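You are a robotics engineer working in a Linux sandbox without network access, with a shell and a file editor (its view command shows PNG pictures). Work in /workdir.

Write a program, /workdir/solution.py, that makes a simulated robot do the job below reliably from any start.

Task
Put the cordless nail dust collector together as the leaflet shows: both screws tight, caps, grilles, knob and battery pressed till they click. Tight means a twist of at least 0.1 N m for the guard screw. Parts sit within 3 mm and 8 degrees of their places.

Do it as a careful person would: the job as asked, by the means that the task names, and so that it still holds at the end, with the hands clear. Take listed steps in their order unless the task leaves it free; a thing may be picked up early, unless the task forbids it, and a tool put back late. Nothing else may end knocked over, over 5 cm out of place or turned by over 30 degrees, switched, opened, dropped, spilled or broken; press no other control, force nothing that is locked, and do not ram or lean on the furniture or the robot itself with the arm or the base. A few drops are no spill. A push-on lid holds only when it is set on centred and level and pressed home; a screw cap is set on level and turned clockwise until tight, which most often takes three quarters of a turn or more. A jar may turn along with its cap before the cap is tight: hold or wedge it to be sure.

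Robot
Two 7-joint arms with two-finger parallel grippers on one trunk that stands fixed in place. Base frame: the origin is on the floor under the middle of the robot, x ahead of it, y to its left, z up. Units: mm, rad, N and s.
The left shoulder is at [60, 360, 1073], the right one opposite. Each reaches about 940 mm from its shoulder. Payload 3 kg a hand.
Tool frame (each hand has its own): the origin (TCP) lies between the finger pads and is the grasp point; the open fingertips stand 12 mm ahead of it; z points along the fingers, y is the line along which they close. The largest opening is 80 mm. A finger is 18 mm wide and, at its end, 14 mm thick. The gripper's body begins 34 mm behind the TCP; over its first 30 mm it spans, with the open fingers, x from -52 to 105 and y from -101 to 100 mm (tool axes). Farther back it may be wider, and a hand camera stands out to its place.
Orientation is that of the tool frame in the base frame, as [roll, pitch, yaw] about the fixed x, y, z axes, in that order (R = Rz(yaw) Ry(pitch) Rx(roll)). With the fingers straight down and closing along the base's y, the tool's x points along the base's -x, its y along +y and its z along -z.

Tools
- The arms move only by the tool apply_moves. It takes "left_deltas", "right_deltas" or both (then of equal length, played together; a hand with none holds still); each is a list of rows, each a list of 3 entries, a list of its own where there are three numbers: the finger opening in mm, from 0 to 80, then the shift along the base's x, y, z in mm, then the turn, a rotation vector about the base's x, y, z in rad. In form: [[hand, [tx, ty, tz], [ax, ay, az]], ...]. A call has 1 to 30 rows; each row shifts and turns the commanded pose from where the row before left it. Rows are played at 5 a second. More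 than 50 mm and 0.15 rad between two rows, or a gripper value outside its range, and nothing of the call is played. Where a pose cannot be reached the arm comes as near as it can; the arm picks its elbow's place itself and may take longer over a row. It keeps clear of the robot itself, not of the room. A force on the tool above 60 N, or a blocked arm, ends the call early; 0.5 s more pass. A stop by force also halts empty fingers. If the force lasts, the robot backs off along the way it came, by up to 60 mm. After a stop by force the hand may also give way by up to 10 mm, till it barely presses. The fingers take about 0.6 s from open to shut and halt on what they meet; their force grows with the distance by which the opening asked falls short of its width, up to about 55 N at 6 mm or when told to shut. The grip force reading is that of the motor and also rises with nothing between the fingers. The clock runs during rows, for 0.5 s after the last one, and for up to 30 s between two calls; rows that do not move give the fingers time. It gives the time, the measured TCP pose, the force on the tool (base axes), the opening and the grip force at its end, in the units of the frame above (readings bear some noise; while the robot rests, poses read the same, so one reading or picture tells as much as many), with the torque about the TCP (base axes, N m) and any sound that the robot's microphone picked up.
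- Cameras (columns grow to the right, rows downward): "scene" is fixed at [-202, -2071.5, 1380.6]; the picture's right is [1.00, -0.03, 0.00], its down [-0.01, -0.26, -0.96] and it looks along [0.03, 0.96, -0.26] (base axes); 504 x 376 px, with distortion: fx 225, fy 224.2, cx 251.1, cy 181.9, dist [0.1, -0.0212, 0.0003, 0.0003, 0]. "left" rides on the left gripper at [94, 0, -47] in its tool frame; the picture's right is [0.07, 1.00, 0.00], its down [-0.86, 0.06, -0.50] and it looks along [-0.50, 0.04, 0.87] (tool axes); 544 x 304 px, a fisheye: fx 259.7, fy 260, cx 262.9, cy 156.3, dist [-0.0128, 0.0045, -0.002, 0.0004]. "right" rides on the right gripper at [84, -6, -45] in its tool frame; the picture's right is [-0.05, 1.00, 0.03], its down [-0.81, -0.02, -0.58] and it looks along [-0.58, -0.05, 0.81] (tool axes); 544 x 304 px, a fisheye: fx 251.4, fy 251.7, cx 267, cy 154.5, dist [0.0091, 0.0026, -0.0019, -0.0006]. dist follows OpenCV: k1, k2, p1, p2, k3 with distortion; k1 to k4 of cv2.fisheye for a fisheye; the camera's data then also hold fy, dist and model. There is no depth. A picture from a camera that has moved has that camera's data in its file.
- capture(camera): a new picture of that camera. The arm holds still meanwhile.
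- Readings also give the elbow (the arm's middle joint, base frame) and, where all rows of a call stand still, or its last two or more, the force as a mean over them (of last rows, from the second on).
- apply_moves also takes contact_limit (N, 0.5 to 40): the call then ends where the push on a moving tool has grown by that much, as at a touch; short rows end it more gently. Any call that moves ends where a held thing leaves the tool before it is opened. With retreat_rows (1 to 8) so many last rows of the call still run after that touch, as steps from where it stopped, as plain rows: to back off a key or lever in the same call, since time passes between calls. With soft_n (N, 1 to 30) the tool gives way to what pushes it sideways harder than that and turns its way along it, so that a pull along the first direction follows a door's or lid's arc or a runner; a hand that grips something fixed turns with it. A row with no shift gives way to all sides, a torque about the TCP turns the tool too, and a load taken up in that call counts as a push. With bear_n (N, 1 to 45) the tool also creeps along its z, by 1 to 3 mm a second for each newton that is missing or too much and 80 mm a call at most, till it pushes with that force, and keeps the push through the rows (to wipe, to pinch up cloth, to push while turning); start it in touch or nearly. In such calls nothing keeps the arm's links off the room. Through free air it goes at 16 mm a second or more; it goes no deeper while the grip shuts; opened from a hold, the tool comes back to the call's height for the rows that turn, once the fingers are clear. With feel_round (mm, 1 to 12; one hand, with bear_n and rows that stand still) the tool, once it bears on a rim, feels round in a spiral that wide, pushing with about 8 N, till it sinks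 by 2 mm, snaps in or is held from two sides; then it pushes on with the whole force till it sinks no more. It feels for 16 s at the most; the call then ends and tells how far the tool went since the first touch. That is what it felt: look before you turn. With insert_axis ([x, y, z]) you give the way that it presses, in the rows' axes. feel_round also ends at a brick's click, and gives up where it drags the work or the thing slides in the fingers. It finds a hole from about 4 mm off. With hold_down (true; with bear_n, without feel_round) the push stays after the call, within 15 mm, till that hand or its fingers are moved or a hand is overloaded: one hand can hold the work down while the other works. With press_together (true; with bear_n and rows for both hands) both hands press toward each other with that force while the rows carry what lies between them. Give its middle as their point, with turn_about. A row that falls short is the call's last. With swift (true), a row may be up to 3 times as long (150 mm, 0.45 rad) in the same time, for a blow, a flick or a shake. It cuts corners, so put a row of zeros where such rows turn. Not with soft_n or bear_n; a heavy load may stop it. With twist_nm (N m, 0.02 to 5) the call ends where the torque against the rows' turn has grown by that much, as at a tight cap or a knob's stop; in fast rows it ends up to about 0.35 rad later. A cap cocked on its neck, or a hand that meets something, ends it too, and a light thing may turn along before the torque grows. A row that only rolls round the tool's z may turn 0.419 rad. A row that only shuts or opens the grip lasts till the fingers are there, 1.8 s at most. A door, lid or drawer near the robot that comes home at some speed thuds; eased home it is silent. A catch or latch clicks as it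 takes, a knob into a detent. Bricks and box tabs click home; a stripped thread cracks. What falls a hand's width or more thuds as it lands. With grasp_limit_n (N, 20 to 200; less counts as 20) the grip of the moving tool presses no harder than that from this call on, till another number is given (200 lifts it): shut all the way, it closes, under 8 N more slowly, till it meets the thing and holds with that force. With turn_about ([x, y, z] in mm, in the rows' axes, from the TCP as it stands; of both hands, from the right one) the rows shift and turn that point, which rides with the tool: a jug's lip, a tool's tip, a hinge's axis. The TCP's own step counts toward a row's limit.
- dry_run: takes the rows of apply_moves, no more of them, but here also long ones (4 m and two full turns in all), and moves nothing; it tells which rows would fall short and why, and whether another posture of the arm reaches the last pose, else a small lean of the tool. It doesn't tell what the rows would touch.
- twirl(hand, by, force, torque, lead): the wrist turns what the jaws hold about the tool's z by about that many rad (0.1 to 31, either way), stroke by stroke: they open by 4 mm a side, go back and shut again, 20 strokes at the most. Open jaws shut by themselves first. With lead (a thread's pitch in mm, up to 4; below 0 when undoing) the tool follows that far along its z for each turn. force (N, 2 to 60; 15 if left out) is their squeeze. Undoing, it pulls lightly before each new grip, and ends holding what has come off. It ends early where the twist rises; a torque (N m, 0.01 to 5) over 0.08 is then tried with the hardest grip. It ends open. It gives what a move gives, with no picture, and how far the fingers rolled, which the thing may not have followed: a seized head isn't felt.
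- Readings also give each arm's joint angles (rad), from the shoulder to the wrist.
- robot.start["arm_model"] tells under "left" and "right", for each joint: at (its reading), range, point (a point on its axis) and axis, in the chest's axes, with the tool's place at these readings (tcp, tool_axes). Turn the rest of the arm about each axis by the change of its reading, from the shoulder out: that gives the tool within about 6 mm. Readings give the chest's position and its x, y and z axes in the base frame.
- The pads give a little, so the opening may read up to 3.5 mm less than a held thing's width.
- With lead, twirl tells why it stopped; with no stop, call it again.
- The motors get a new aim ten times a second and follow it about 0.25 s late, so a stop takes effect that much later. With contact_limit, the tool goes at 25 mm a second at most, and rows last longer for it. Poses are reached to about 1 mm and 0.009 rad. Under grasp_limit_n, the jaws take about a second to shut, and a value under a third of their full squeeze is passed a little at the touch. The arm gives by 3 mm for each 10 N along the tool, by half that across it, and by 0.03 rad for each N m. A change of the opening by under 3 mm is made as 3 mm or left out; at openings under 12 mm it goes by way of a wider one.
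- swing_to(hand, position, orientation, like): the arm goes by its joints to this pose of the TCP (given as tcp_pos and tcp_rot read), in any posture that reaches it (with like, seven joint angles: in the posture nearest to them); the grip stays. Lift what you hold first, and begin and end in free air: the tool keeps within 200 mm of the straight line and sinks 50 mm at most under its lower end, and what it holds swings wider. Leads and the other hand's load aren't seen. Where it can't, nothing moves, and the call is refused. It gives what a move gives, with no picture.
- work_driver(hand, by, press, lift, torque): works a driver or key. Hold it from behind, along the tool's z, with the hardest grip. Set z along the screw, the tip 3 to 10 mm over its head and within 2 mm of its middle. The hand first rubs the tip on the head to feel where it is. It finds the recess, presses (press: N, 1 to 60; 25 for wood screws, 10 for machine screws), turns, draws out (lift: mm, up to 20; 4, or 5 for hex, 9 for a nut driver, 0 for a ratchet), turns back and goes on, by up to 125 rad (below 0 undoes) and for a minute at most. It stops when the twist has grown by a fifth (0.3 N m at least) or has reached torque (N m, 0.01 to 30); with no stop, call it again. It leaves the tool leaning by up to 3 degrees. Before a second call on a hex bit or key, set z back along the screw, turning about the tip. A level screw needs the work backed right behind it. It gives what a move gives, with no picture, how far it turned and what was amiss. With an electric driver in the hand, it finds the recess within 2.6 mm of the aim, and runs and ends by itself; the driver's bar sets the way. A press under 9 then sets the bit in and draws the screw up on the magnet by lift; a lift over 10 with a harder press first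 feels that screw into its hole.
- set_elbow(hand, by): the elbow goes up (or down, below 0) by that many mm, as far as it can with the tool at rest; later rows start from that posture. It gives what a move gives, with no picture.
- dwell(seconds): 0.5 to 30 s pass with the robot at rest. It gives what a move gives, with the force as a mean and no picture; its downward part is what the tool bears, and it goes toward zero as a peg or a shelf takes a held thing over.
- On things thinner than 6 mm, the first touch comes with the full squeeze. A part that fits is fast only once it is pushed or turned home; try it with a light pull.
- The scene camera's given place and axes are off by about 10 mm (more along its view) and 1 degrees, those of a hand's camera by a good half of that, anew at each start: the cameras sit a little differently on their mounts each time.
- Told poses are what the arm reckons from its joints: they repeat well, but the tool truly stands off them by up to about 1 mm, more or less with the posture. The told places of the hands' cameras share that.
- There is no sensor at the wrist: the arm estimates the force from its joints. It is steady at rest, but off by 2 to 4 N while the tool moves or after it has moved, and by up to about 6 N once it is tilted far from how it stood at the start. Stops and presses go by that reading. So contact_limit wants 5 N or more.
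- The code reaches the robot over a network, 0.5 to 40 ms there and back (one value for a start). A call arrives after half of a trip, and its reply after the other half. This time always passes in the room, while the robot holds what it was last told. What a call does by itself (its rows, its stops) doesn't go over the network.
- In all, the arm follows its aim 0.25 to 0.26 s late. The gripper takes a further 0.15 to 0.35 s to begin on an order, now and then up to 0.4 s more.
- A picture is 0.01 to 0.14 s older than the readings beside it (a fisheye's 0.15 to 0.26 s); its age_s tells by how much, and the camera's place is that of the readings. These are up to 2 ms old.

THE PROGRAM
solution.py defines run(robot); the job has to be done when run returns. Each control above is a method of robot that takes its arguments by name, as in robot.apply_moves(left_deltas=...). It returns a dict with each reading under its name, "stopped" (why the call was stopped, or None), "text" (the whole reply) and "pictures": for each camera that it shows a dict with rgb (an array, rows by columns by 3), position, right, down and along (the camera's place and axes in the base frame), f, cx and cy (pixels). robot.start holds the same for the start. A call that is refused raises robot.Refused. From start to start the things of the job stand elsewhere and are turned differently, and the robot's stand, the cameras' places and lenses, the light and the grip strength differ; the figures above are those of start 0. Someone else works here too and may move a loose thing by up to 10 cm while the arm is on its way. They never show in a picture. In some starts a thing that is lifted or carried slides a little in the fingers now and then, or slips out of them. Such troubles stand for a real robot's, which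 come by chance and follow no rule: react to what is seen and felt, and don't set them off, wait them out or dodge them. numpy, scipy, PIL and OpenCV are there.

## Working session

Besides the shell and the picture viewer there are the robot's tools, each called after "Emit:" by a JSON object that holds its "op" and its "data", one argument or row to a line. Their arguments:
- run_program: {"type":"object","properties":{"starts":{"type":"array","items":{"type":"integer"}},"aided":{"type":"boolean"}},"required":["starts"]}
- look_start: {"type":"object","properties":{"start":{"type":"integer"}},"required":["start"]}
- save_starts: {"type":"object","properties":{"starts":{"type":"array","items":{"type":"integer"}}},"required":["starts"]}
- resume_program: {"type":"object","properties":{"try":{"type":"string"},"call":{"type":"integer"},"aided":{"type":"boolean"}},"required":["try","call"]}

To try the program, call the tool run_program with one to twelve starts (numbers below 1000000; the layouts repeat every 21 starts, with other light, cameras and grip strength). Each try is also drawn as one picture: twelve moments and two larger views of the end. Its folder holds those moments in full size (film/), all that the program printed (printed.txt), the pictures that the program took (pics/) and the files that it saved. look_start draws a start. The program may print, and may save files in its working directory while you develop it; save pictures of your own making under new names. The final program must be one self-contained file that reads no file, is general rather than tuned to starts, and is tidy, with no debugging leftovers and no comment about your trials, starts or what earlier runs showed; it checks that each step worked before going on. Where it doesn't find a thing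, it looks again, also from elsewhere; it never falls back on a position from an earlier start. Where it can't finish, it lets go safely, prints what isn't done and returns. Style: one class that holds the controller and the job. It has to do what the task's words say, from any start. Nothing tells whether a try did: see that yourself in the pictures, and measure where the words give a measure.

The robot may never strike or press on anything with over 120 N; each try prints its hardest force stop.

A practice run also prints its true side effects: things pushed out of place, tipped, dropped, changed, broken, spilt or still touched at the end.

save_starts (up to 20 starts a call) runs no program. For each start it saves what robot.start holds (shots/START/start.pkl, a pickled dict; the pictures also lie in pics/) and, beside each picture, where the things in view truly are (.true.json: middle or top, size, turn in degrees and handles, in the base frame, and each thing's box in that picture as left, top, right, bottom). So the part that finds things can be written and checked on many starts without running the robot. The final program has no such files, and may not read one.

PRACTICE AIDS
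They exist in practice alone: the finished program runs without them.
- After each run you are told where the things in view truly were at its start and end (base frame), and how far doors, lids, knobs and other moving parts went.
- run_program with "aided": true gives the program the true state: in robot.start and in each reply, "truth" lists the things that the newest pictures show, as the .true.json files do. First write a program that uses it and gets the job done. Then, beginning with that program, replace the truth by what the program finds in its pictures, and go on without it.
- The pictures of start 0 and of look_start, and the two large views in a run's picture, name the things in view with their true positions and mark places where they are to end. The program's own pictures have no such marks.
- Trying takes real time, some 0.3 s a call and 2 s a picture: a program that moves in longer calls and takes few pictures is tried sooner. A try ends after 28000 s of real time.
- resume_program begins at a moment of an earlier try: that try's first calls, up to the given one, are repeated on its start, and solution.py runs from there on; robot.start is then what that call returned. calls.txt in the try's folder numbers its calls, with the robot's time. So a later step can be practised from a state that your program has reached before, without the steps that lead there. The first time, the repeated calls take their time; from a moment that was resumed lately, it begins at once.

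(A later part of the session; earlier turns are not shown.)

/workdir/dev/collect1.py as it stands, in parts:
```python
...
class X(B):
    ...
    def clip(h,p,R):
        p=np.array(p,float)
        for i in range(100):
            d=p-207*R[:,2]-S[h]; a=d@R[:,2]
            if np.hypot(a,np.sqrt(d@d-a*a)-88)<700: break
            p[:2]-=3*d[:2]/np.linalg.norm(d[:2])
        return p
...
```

View /workdir/v/a.png

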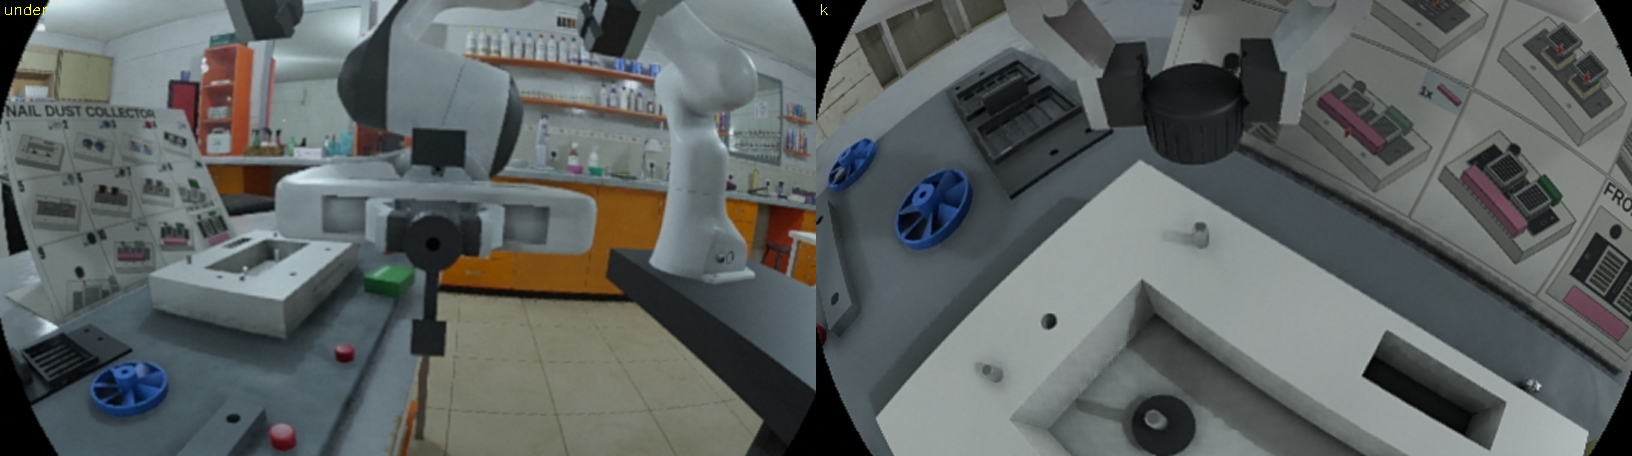

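```bash
cd /workdir
mkdir -p src; cat > src/a_geometry.py <<'EOF'
"""Puts the cordless nail dust collector together.

Lengths are in mm, forces in N, and angles in degrees unless a name says otherwise.
A pose is a 4 x 4 matrix in the robot's base frame.
"""
import itertools
from types import SimpleNamespace as Record

import cv2
import numpy as np
from scipy.optimize import least_squares
from scipy.spatial.transform import Rotation

X, Y, Z = np.eye(3)


# ---------------------------------------------------------------- poses

def shift(*xyz):
    pose = np.eye(4)
    pose[:3, 3] = xyz
    return pose


def twist(vector):
    """A pose from a shift and a rotation vector."""
    pose = shift(*vector[:3])
    pose[:3, :3] = cv2.Rodrigues(np.radians(np.asarray(vector[3:6], float)))[0]
    return pose


def turn(axis, angle):
    return twist(np.r_[0, 0, 0, axis * angle])


def rotation_of(pose):
    return Rotation.from_matrix(pose[:3, :3]).as_rotvec(degrees=True)


def inverse(pose):
    return np.linalg.inv(pose)


def carry(pose, points):
    return np.asarray(points) @ pose[:3, :3].T + pose[:3, 3]


def length(vectors):
    return np.linalg.norm(vectors, axis=-1)


def unit(vectors):
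    return vectors / (length(vectors)[..., None] + 1e-9)


def dot(a, b):
    return (a * b).sum(-1)


def angle_between(a, b):
    return np.degrees(np.arccos(np.clip(dot(unit(a), unit(b)), -1, 1)))


def lattice(*axes):
    return np.array(list(itertools.product(*axes)), float)


def spread(half, step):
    """Values from -half to half, zero among them."""
    return np.arange(-int(half / step), int(half / step) + 1) * step


# ---------------------------------------------------------------- shapes
# A shape is a list of convex pieces. Each piece holds samples of its edges:
# place, direction, the normals of the two faces that meet there, and the edge's rounding.

SLABS = unit(np.array([(np.cos(a), np.sin(a), 0) for a in np.arange(6) * np.pi / 6]
                      + [(0, 0, 1), (1, 0, 1), (-1, 0, 1), (0, 1, 1), (0, -1, 1)]))


def piece(edges, solid=True):
    edges = np.array(edges, float)
    place, first, second, rounding = edges[:, :3], edges[:, 6:9], edges[:, 9:12], edges[:, 12:]
    hull = np.vstack([place + rounding * n for n in (first, second, unit(first + second))])
    reach = hull @ SLABS.T
    return Record(edges=edges, solid=solid, hull=np.unique(hull.round(2), axis=0),
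                  low=reach.min(0) + .5, high=reach.max(0) - .5)


def along(low, high):
    count = int(np.clip(np.sqrt(high - low) * 1.7, 3, 28))
    return low + (high - low) * (np.arange(count) + .5) / count


def box(x, y, half_x, half_y, bottom, top, rounding=0.):
    """A block; without height it is the outline of an opening in a top face."""
    ends = np.array([[x - half_x, y - half_y, bottom], [x + half_x, y + half_y, top]]) + [[rounding], [-rounding]]
    axes, edges = np.eye(3), []
    for run, a, b in ((0, 1, 2), (1, 0, 2), (2, 0, 1)):
        for i, j in itertools.product((0, 1), (0, 1)):
            if top > bottom or (run < 2 and j):
                second = axes[b] * (2 * j - 1)
                first = axes[a] * (2 * i - 1) if top > bottom else second
                corner = axes[a] * ends[i, a] + axes[b] * ends[j, b]
                edges += [np.r_[corner + axes[run] * s, axes[run], first, second, rounding] for s in along(*ends[:, run])]
    return piece(edges, top > bottom)


def rim(x, y, z, radius, facing, rounding=0., wall=True):
    count = 4 * int(2 + 1.2 * np.sqrt(radius))
    spokes = [turn(Z, 360 * i / count)[:3, 0] for i in range(count)]
    return [np.r_[(x, y, z - facing * rounding) + spoke * (radius - rounding), np.cross(Z, spoke),
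                  spoke if wall else Z * facing, Z * facing, rounding] for spoke in spokes]


def cylinder(x, y, radius, bottom, top, rounding=0.):
    flanks = [np.r_[x, y, z, Z * side, np.zeros(6), radius]
              for side in (1, -1) for z in along(bottom + rounding, top - rounding)]
    return piece(rim(x, y, bottom, radius, -1, rounding) + rim(x, y, top, radius, 1, rounding) + flanks)


def hole(x, y, z, radius, facing=1):
    return piece(rim(x, y, z, radius, facing, wall=False), solid=False)


def shape(*pieces):
    solids = [p for p in pieces if p.solid]
    hull = np.vstack([p.hull for p in solids])
    middle = (hull.min(0) + hull.max(0)) / 2
    return Record(edges=np.vstack([p.edges for p in pieces]), solids=solids, hull=hull, middle=middle,
                  radius=length(hull - middle).max(),
                  low=np.array([p.low for p in solids]), high=np.array([p.high for p in solids]))


def hidden(form, pose, eye, points):
    """Which of the points lie behind the shape, seen from the eye."""
    back = inverse(pose)
    start = carry(back, eye) @ SLABS.T
    run = (carry(back, points) @ SLABS.T - start)[:, None] + 1e-9
    near, far = (form.low - start) / run, (form.high - start) / run
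    enter, leave = np.minimum(near, far).max(-1), np.maximum(near, far).min(-1)
    return ((enter < leave) & (enter < 1) & (leave > 0)).any(-1)


BOTH = (1, -1)
SHAPES = {
    'housing': shape(box(0, 0, 88, 125, -42, 0), box(5, 0, 37, 78, 0, 0), box(69, -40, 10.55, 30.55, 0, 0),
                     *[hole(5, 94 * s, 0, 3.25) for s in BOTH], *[hole(-66, 55 * s, 0, 4.5) for s in BOTH],
                     *[cylinder(5 + 30 * s, -94 * s, 3, 0, 7) for s in BOTH], cylinder(69, 70, 3, 0, 11)),
    'board': shape(box(-5, 0, 165, 440, -54, -42), box(-45, -205, 12, 40, -42, -26), box(-110, 310, 14, 75, -42, -31),
                   *[hole(-45, -205 + 22 * s, -26, 3.5) for s in BOTH],
                   *[hole(-110, 310 + 55 * s, -31, 4.7) for s in BOTH]),
    'fan': shape(cylinder(0, 0, 33, 0, 8), cylinder(0, 0, 9, 8, 18), hole(0, 0, 18, 3.3)),
    'cap': shape(cylinder(0, 0, 8.5, 0, 10, 1), hole(0, 0, 0, 3.2, -1)),
    'guard': shape(box(0, 0, 43, 106, 0, 4), box(0, 0, 18, 4, 4, 24, 1),
                   *[box(0, 41 * s, 38.5, 28.5, 4, 10) for s in BOTH],
                   *[hole(x * s, -94 * s, 4, 3.4) for s in BOTH for x in (0, 30)]),
    'screw': shape(cylinder(0, 0, 2, 0, 3), cylinder(0, 0, 3, 3, 11), cylinder(0, 0, 5.5, 11, 15, .5), hole(0, 0, 15, 3.5)),
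    'filter': shape(box(0, 0, 35, 25, 0, 20)),
    'grille': shape(box(0, 0, 38, 28, 0, 11), *[box(x, 0, 2.75, 21.5, 11, 11) for x in spread(28, 9.2)]),
    'battery': shape(box(0, 0, 10, 30, 0, 46)),
    'knob': shape(cylinder(0, 0, 13, 0, 16, 1), hole(0, 0, 0, 3.2, -1)),
    'rest': shape(box(0, 0, 17, 85, 11, 33, 6), *[cylinder(0, 55 * s, 4, 0, 11) for s in BOTH]),
    'driver': shape(cylinder(0, 0, 3, 0, 100), cylinder(0, 0, 13, 100, 122, 4), cylinder(0, 0, 15, 122, 182),
                    cylinder(0, 0, 16, 182, 204, 6)),
}
EOF
cat > src/b_vision.py <<'EOF'


# ---------------------------------------------------------------- pictures

def make_view(picture, correction, screens):
    """A picture with its lens, its camera's pose, and the shapes that stand before the camera."""
    image = np.asarray(picture['rgb'], np.float32)
    told = shift(*picture['position'])
    told[:3, :3] = Rotation.from_matrix(np.array([picture[k] for k in ('right', 'down', 'along')]).T).as_matrix()
    smooth = cv2.GaussianBlur(16 * np.sqrt(image + 8), (0, 0), .6)
    across, down = (cv2.Scharr(smooth, -1, *order) / 32 for order in ((1, 0), (0, 1)))
    xx, yy, xy = dot(across, across), dot(down, down), dot(across, down)
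    grain = np.dstack([xx - yy, 2 * xy, xx + yy]) / (xx + yy + 16)[..., None]
    return Record(image=image, grain=grain, told=told, camera=told @ correction, screens=screens,
                  focus=np.array([picture['f'], picture['fy']]), centre=np.array([picture['cx'], picture['cy']]),
                  distortion=np.r_[picture['dist'][::-1], 1])


def project(view, points, camera=None):
    local = carry(inverse(view.camera if camera is None else camera), points)
    off_axis = np.hypot(local[..., 0], local[..., 1]) + 1e-9
    angle = np.arctan2(off_axis, local[..., 2])
    radius = angle * np.polyval(view.distortion, np.minimum(angle, 1.2) ** 2)
    return view.centre + view.focus * local[..., :2] * (radius / off_axis)[..., None]


def sample(image, pixels, smoothness=cv2.INTER_LINEAR):
    pixels = np.asarray(pixels, np.float32)
    grid = pixels.reshape(len(pixels), -1, 2)
    values = cv2.remap(image, grid, None, smoothness, borderMode=cv2.BORDER_REPLICATE)
    return values.reshape(pixels.shape[:-1] + image.shape[2:])


def in_sight(view, points, screens=()):
    pixels = project(view, points)
    size = np.array(view.image.shape[1::-1])
    seen = (pixels > 3).all(-1) & (pixels < size - 4).all(-1) & (length(pixels - view.centre) < .48 * size[0])
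    for form, pose in (*view.screens, *screens):
        seen[seen] = ~hidden(form, pose, view.camera[:3, 3], points[seen])
    return seen


def outline(view, form, pose, screens=()):
    """The shape's visible edge samples: places in its own frame, and their normals in the picture."""
    edges = form.edges
    place, run, first, second, rounding = edges[:, :3], edges[:, 3:6], edges[:, 6:9], edges[:, 9:12], edges[:, 12]
    to_eye = carry(inverse(pose), view.camera[:3, 3]) - place
    square = to_eye - run * dot(to_eye, run)[:, None]
    facing = np.sort([dot(unit(to_eye), first), dot(unit(to_eye), second)], axis=0)
    flank, crease = length(first) == 0, facing[0] > 0
    side = unit(np.cross(run, to_eye))
    side[dot(side, first + second) < 0] *= -1
    grazing = unit(side + unit(square) * (rounding / (length(square) + 1e-9))[:, None])
    place = place + rounding[:, None] * np.where(crease[:, None], unit(first + second), grazing)
    seen = np.where(flank, length(square) > rounding + .1 * length(to_eye), facing[1] > .08)
    seen &= ~(crease & (rounding > 2))
    seen[seen] = in_sight(view, carry(pose, place[seen]), screens)
    place, run = place[seen], run[seen]
    heading = unit(project(view, carry(pose, place + .1 * run)) - project(view, carry(pose, place)))
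    return place, heading[:, ::-1] * (-1, 1)


def nearest_edges(view, pixels, normals, reach):
    """For each sample, how far along its normal the picture has an edge, and how clear that edge is."""
    steps = spread(reach + 1, .5)
    line = pixels[:, None] + normals[:, None] * steps[:, None]
    sideways = normals[:, None, ::-1] * (-.7, .7)
    profile = sum(sample(view.image, line + k * sideways, cv2.INTER_CUBIC) for k in (-1, 0, 1)) / 3
    slope = length(profile[:, 2:] - profile[:, :-2])
    before, here, after, steps = slope[:, :-2], slope[:, 1:-1], slope[:, 2:], steps[2:-2]
    merit = np.sqrt(here) * (here >= before) * (here >= after) * np.exp(-.7 * (steps / reach) ** 2)
    best = np.arange(len(pixels)), merit.argmax(1)
    offset = steps[best[1]] + .25 * (before - after)[best] / ((before - 2 * here + after)[best] - 1e-6)
    contrast = here[best] * 8 / np.sqrt(np.abs(profile.mean((1, 2))) + 8)
    found = merit[best] > 0
    return offset * found, np.clip((contrast - 2.5) / 8, 0, 1) * found


def match_edges(views, form, pose, reach, screens=()):
    matches = []
    for view in views:
        place, normals = outline(view, form, pose, screens)
        if len(place):
            pixels = project(view, carry(pose, place))
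            offset, weight = nearest_edges(view, pixels, normals, reach)
            matches.append(Record(view=view, place=place, normals=normals, offset=offset, weight=weight,
                                  pixels=pixels + normals * offset[:, None]))
    return matches


def misfit(match, pose, camera=None):
    return dot(project(match.view, carry(pose, match.place), camera) - match.pixels, match.normals) * match.weight


def agreement(view, pixels, normals):
    """From -1 to 1: how well the picture's edges at the pixels run as the normals ask."""
    doubled = np.stack([normals[:, 0] ** 2 - normals[:, 1] ** 2, 2 * normals[:, 0] * normals[:, 1]], -1)
    return dot(sample(view.grain, pixels)[..., :2], doubled)


def refine(views, form, pose, freedom, reaches=(4, 2.5, 1.5), screens=(), axes=np.eye(4), expected=None):
    """Fits the shape's edges to the pictures.

    freedom says how far the pose is likely to stand off the expected one, along and about the axes.
    The result holds the pose, the share of its edges that the pictures bear out, and the evidence for it.
    """
    expected = pose if expected is None else expected
    pivot = axes.copy()
    pivot[:3, 3] = carry(expected, form.middle)
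    rest = inverse(pivot) @ expected
    begun = inverse(pivot) @ pose @ inverse(rest)
    change = np.r_[begun[:3, 3], rotation_of(begun)]
    for reach in reaches:
        matches = match_edges(views, form, pose, reach, screens)

        def errors(values):
            moved = pivot @ twist(values) @ rest
            return np.concatenate([np.zeros(0)] + [misfit(m, moved) for m in matches])

        for _ in range(3):
            error = errors(change)
            slopes = np.stack([(errors(change + step) - error) / .01 for step in np.eye(6) * .01], 1)
            trust = 1 / (.35 + (2.5 * error / reach) ** 2)
            prior = 1 / np.square(freedom, dtype=float)
            change = change - np.linalg.solve(slopes.T * trust @ slopes + np.diag(prior),
                                              slopes.T * trust @ error + prior * change)
        pose = pivot @ twist(change) @ rest
    support = np.concatenate([np.zeros(0)] + [
        np.exp(-m.offset ** 2 / 1.5) * np.sqrt(m.weight) * (agreement(m.view, m.pixels, m.normals) > .25)
        for m in match_edges(views, form, pose, 2, screens)])
    return Record(pose=pose, share=support.sum() / (len(support) + 3), evidence=(support - .3).sum())


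def sweep(views, form, poses, shifts, keep, screens=()):
    """Tries every pose at every shift and gives the few that suit the pictures' edges best."""
    ranking = []
    for pose in poses:
        merit = np.zeros(len(shifts))
        for view in views:
            place, normals = outline(view, form, pose, screens)
            if len(place):
                points = carry(pose, place)
                pixels = project(view, points)
                slopes = np.stack([project(view, points + axis) - pixels for axis in np.eye(3)])
                merit += (agreement(view, pixels + np.tensordot(shifts, slopes, 1), normals) - .2).sum(1)
        ranking.append((merit.max(), shift(*shifts[merit.argmax()]) @ pose))
    return [pose for _, pose in sorted(ranking, key=lambda entry: -entry[0])[:keep]]


def calibrate(views, pose, correction):
    """Finds the housing's pose and the error of the camera's told pose from several pictures of one hand."""
    values, form = np.zeros(10), SHAPES['housing']
    start_pose, start_correction = pose, correction

    def unpack(v):
        return start_pose @ twist(np.r_[v[6:9], 0, 0, v[9]]), start_correction @ twist(v[:6])

    for reach in (None, 3, 1.5, 1.5):
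        if reach:
            matches = match_edges(views, form, pose, reach)
        else:
            matches = []
            for view in views:
                guess = sweep([view], form, [pose @ turn(Z, a) for a in spread(2, 1)],
                              lattice(spread(24, 1.5), spread(24, 1.5), spread(18, 6)), 1)[0]
                alone = refine([view], form, guess, (20, 20, 20, 3, 3, 3), (6, 4, 2.5, 1.5))
                matches += match_edges([view], form, alone.pose, 1.5) if alone.share > .4 else []

        def errors(v):
            housing, fix = unpack(v)
            return np.concatenate([misfit(m, housing, m.view.told @ fix) for m in matches] + [v * .01])

        values = least_squares(errors, values, loss='cauchy' if reach else 'soft_l1', f_scale=(reach or 4) / 4).x
        pose, correction = unpack(values)
        for view in views:
            view.camera = view.told @ correction
    return pose, correction
EOF
cat > dev/off.py <<'EOF'
"""offline helpers"""
import glob,pickle,time,sys
exec(''.join(open(f).read() for f in sorted(glob.glob('/workdir/src/*.py'))))
np.set_printoptions(precision=2,suppress=True,linewidth=170)
def fingers_(w): return shape(*[box(0,s*(w/2+7),11,9,-12,14.5) for s in BOTH],*[box(0,s*(w/2+14),14,17,-60,-8) for s in BOTH])
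def load(f,corr=np.eye(4),w=80):
    p=pickle.load(open(f,'rb')); tool=shift(*p['tcp'][0]); tool[:3,:3]=p['tcp'][1]
    v=make_view(p,corr,[(fingers_(w),tool)]); v.truth=p['truth']; v.tool=tool; v.name=f.split('/')[-1][:-4]; v.hand=p['hand']; return v
def show(im,f='/workdir/v/a.png'): cv2.imwrite(f,np.clip(im,0,255).astype(np.uint8)[:,:,::-1])
def tile(ims,cols):
    h=max(i.shape[0] for i in ims); w=max(i.shape[1] for i in ims); M=np.zeros((h*((len(ims)+cols-1)//cols),w*cols,3),np.uint8)
    for k,i in enumerate(ims): M[k//cols*h:k//cols*h+i.shape[0],k%cols*w:k%cols*w+i.shape[1]]=i
    return M
def overlay(v,form,pose,size=260,half=None,text='',screens=(),dots=True):
    u=project(v,carry(pose,form.hull)); c=(u.min(0)+u.max(0))/2; half=half or min(272,(u.max(0)-u.min(0)).max()/2*1.25+4); k=size/2/half
    A=np.array([[-k,0,size/2+k*c[0]],[0,-k,size/2+k*c[1]]]); im=cv2.warpAffine((255*(v.image/255)**.75).astype(np.uint8),A,(size,size),flags=cv2.INTER_CUBIC)
    if dots:
      for m in match_edges([v],form,pose,2,screens):
        for a,o,w in zip(project(v,carry(pose,m.place)),m.offset,m.weight): cv2.circle(im,tuple(np.round((A@np.r_[a,1])*8).astype(int).tolist()),8,(0,255,0) if abs(o)<.8 and w>.1 else (255,0,0),-1,cv2.LINE_AA,3)
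    cv2.putText(im,text,(2,12),0,.42,(255,255,0),1); return im
NAMES={'fan':'fan wheel','cap':'hub cap','guard':'fan guard','screw':'guard screw','filter':'filter cartridge','grille':'filter grille','battery':'battery pack','knob':'speed knob','rest':'wrist rest','driver':'cross screwdriver','housing':'dust collector housing','board':'dust collector board','leaflet':'dust collector leaflet'}
def truths(views):
    T={}
    for v in views:
        for t in v.truth: T[t['name'],tuple(np.round(np.array(t['centre'])/4))]=t
    return list(T.values())
EOF
cat > dev/t4.py <<'EOF'
exec(open('/workdir/dev/off.py').read())
for d in sorted(glob.glob('runs/016_start*')):
    t0=time.time(); V={f.split('/')[-1][:-4]:load(f) for f in glob.glob(d+'/*.pkl')}; form=SHAPES['housing']
    T=[t for t in truths(V.values()) if 'housing' in t['name']][0]
    poses=[shift(x,y,773)@turn(Z,a) for x in (690,770) for y in (-260,-180,-100,-20,60) for a in spread(14,2)]
    g=sweep([V['o_r']],form,poses,lattice(spread(40,3),spread(40,3),[0]),3)
    r=max([refine([V['o_r']],form,p,(20,20,20,.5,.5,5),(6,4,2.5,1.5)) for p in g],key=lambda r:r.evidence); t1=time.time()
    out={}; pose=r.pose
    for h in 'rl':
        vs=[V[k+'_'+h] for k in ('o','c0','c1','c2','c3')+(('s0','s1') if h=='r' else ('s2','s3'))]
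        pose,corr=calibrate(vs,pose,np.eye(4)); out[h]=(pose,corr)
        print(d[14:],h,'%.2f'%r.share,pose[:3,3]-[*T['centre'][:2],T['foot_top_z'][0]+42],'%.2f'%(rotation_of(pose)[2]-T['yaw']-90),corr[:3,3],rotation_of(corr),np.array([refine([v],form,pose,[1e-3]*6,()).share for v in vs]),'%.1f %.1f'%(t1-t0,time.time()-t1))
    pickle.dump(out,open(d+'/cal.pk','wb'))
EOF
python dev/t4.py
```

```text
0 r 0.83 [-0.1  -0.71 -0.56] -0.36 [ 2.25  5.3  -4.5 ] [-0.28  0.37  0.23] [0.8  0.8  0.74 0.88 0.83 0.82 0.85] 2.0 3.6
0 l 0.83 [ 1.12 -0.57 -1.3 ] 0.02 [-0.51  0.25  1.94] [ 0.66  0.06 -0.09] [0.76 0.56 0.74 0.69 0.65 0.85 0.76] 2.0 7.4
1 r 0.81 [-0.93  0.1  -0.93] -0.31 [  3.23  -7.89 -10.63] [-0.26 -0.04 -0.12] [0.75 0.79 0.71 0.85 0.79 0.81 0.79] 2.0 3.6
1 l 0.81 [ 0.13 -0.29  1.08] -0.27 [ 0.76 -0.12 11.47] [-0.78 -0.46  0.35] [0.8  0.38 0.78 0.81 0.74 0.86 0.81] 2.0 7.3
10 r 0.83 [ 0.35 -0.96 -0.6 ] -0.15 [ -0.5    1.7  -12.84] [-0.41 -0.58 -0.37] [0.7  0.81 0.6  0.78 0.53 0.69 0.82] 1.9 3.6
10 l 0.83 [ 0.19 -1.49  1.51] -0.21 [ 2.48  6.13 -7.03] [0.7  0.04 0.22] [0.73 0.7  0.57 0.73 0.79 0.79 0.64] 1.9 7.4
18 r 0.79 [-0.15  1.38  1.14] 0.04 [ 3.32  0.97 -2.47] [-0.48  0.66  0.01] [0.76 0.83 0.75 0.77 0.84 0.73 0.76] 1.8 3.4
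18 l 0.79 [0.79 0.86 0.27] 0.02 [ 6.5   3.46 -8.36] [-0.26 -0.13 -0.28] [0.78 0.56 0.76 0.75 0.8  0.67 0.7 ] 1.8 7.1
2 r 0.83 [-0.26 -0.69 -0.31] -0.08 [2.3  2.64 2.6 ] [ 0.4  -0.15  0.42] [0.76 0.84 0.75 0.73 0.83 0.68 0.75] 1.8 3.4
2 l 0.83 [ 1.47  0.45 -2.81] 0.29 [ 9.78  2.73 -1.5 ] [ 0.45 -0.   -0.58] [0.84 0.8  0.73 0.84 0.69 0.78 0.78] 1.8 7.1
3 r 0.82 [-0.36 -0.71 -0.2 ] 0.12 [ 3.94  1.71 -1.58] [-0.44 -0.63  0.22] [0.78 0.83 0.68 0.73 0.66 0.77 0.74] 1.7 3.5
3 l 0.82 [ 0.93 -0.05  1.34] 0.18 [ 1.9  -1.75 -9.8 ] [0.03 0.42 0.1 ] [0.71 0.48 0.69 0.81 0.78 0.73 0.71] 1.7 7.2
4 r 0.81 [ 0.64 -1.51  0.57] -0.02 [4.4  1.27 4.53] [ 0.05 -0.02  0.27] [0.78 0.56 0.81 0.84 0.75 0.7  0.81] 1.8 3.4
4 l 0.81 [ 2.22  0.5  -1.64] 0.64 [-3.1   3.24  5.15] [-0.01  0.29  0.19] [0.76 0.78 0.63 0.82 0.42 0.76 0.78] 1.8 7.0
5 r 0.81 [ 0.54 -0.36  1.75] -0.19 [ 4.25  9.52 -5.17] [0.14 0.59 0.12] [0.8  0.79 0.79 0.68 0.75 0.82 0.81] 1.8 3.4
5 l 0.81 [ 1.11 -0.36 -0.87] -0.13 [ 7.34  1.6  -9.05] [0.21 0.45 0.25] [0.77 0.66 0.73 0.78 0.72 0.77 0.76] 1.8 7.1
6 r 0.79 [ 0.52 -0.65 -1.62] -0.58 [2.54 2.37 1.05] [ 0.19 -0.24  0.08] [0.76 0.84 0.68 0.86 0.81 0.79 0.81] 1.8 3.4
6 l 0.79 [0.39 0.08 0.58] 0.00 [ 8.28  5.13 -5.61] [-0.12  0.1   0.38] [0.76 0.76 0.66 0.78 0.79 0.88 0.83] 1.8 6.9
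7 r 0.84 [ 0.39  0.72 -1.23] -0.16 [ 0.13 -0.66  3.71] [-0.53 -0.01  0.16] [0.82 0.69 0.64 0.84 0.77 0.73 0.73] 1.7 3.4
7 l 0.84 [ 1.02  0.18 -0.01] -0.36 [-5.08  0.76  7.38] [-0.12  0.31 -0.44] [0.78 0.66 0.59 0.76 0.84 0.68 0.58] 1.7 7.0
8 r 0.83 [0.82 0.15 1.91] 0.44 [ 2.16  0.32 -2.84] [-0.04  0.21  0.06] [0.83 0.54 0.77 0.8  0.79 0.77 0.85] 1.8 3.2
8 l 0.83 [0.57 1.26 0.52] 0.67 [-5.21 -0.86 -4.23] [-0.3   0.09 -0.47] [0.78 0.67 0.66 0.78 0.8  0.68 0.72] 1.8 6.8
9 r 0.84 [-0.1   0.32  0.38] 0.55 [-9.51 -1.12 -1.38] [ 0.65 -0.24 -0.06] [0.81 0.78 0.61 0.83 0.76 0.72 0.83] 1.8 3.6
9 l 0.84 [0.15 0.31 0.28] 0.93 [-0.18  1.5  -2.43] [ 0.16  0.31 -0.55] [0.73 0.65 0.56 0.71 0.69 0.77 0.74] 1.8 7.2
```

```bash
cd /workdir && ls -la . src dev && wc -l src/* dev/*
```

```text
.:
total 52
drwxr-xr-x  9 agent agent 4096 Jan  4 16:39 .
drwxr-xr-x 22 root  root  4096 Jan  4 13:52 ..
drwxr-xr-x  2 agent agent 4096 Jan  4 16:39 dev
drwxr-xr-x  2 agent agent 4096 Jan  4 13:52 pics
drwxr-xr-x 35 agent agent 4096 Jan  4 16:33 runs
drwxr-xr-x 31 agent agent 4096 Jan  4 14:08 shots
-rw-r--r--  1 agent agent 5841 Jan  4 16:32 solution.py
drwxr-xr-x  2 agent agent 4096 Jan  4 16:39 src
drwxr-xr-x  3 agent agent 4096 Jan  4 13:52 start0
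drwxr-xr-x  2 agent agent 4096 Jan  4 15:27 v

dev:
total 80
drwxr-xr-x 2 agent agent 4096 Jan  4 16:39 .
drwxr-xr-x 9 agent agent 4096 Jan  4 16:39 ..
-rw-r--r-- 1 agent agent 4270 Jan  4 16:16 base.py
-rw-r--r-- 1 agent agent  805 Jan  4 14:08 cmp.py
-rw-r--r-- 1 agent agent 6408 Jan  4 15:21 collect1.py
-rw-r--r-- 1 agent agent 1912 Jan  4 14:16 geo.py
-rw-r--r-- 1 agent agent  246 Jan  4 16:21 lg.sh
-rw-r--r-- 1 agent agent  685 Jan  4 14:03 lst.py
-rw-r--r-- 1 agent agent  754 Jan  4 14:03 lst2.py
-rw-r--r-- 1 agent agent 5841 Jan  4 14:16 meas.py
-rw-r--r-- 1 agent agent  474 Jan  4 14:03 mont.py
-rw-r--r-- 1 agent agent 2120 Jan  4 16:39 off.py
-rw-r--r-- 1 agent agent  786 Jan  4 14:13 pk.py
-rw-r--r-- 1 agent agent  211 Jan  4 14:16 t1.py
-rw-r--r-- 1 agent agent 2066 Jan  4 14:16 t2.py
-rw-r--r-- 1 agent agent  967 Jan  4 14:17 t3.py
-rw-r--r-- 1 agent agent 1089 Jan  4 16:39 t4.py

src:
total 28
drwxr-xr-x 2 agent agent 4096 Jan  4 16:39 .
drwxr-xr-x 9 agent agent 4096 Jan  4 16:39 ..
-rw-r--r-- 1 agent agent 6674 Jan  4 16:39 a_geometry.py
-rw-r--r-- 1 agent agent 9076 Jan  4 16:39 b_vision.py
  166 src/a_geometry.py
  177 src/b_vision.py
   81 dev/base.py
   18 dev/cmp.py
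  115 dev/collect1.py
   33 dev/geo.py
    1 dev/lg.sh
   11 dev/lst.py
   17 dev/lst2.py
   99 dev/meas.py
   10 dev/mont.py
   26 dev/off.py
   16 dev/pk.py
    5 dev/t1.py
   30 dev/t2.py
   17 dev/t3.py
   13 dev/t4.py
  835 total
```

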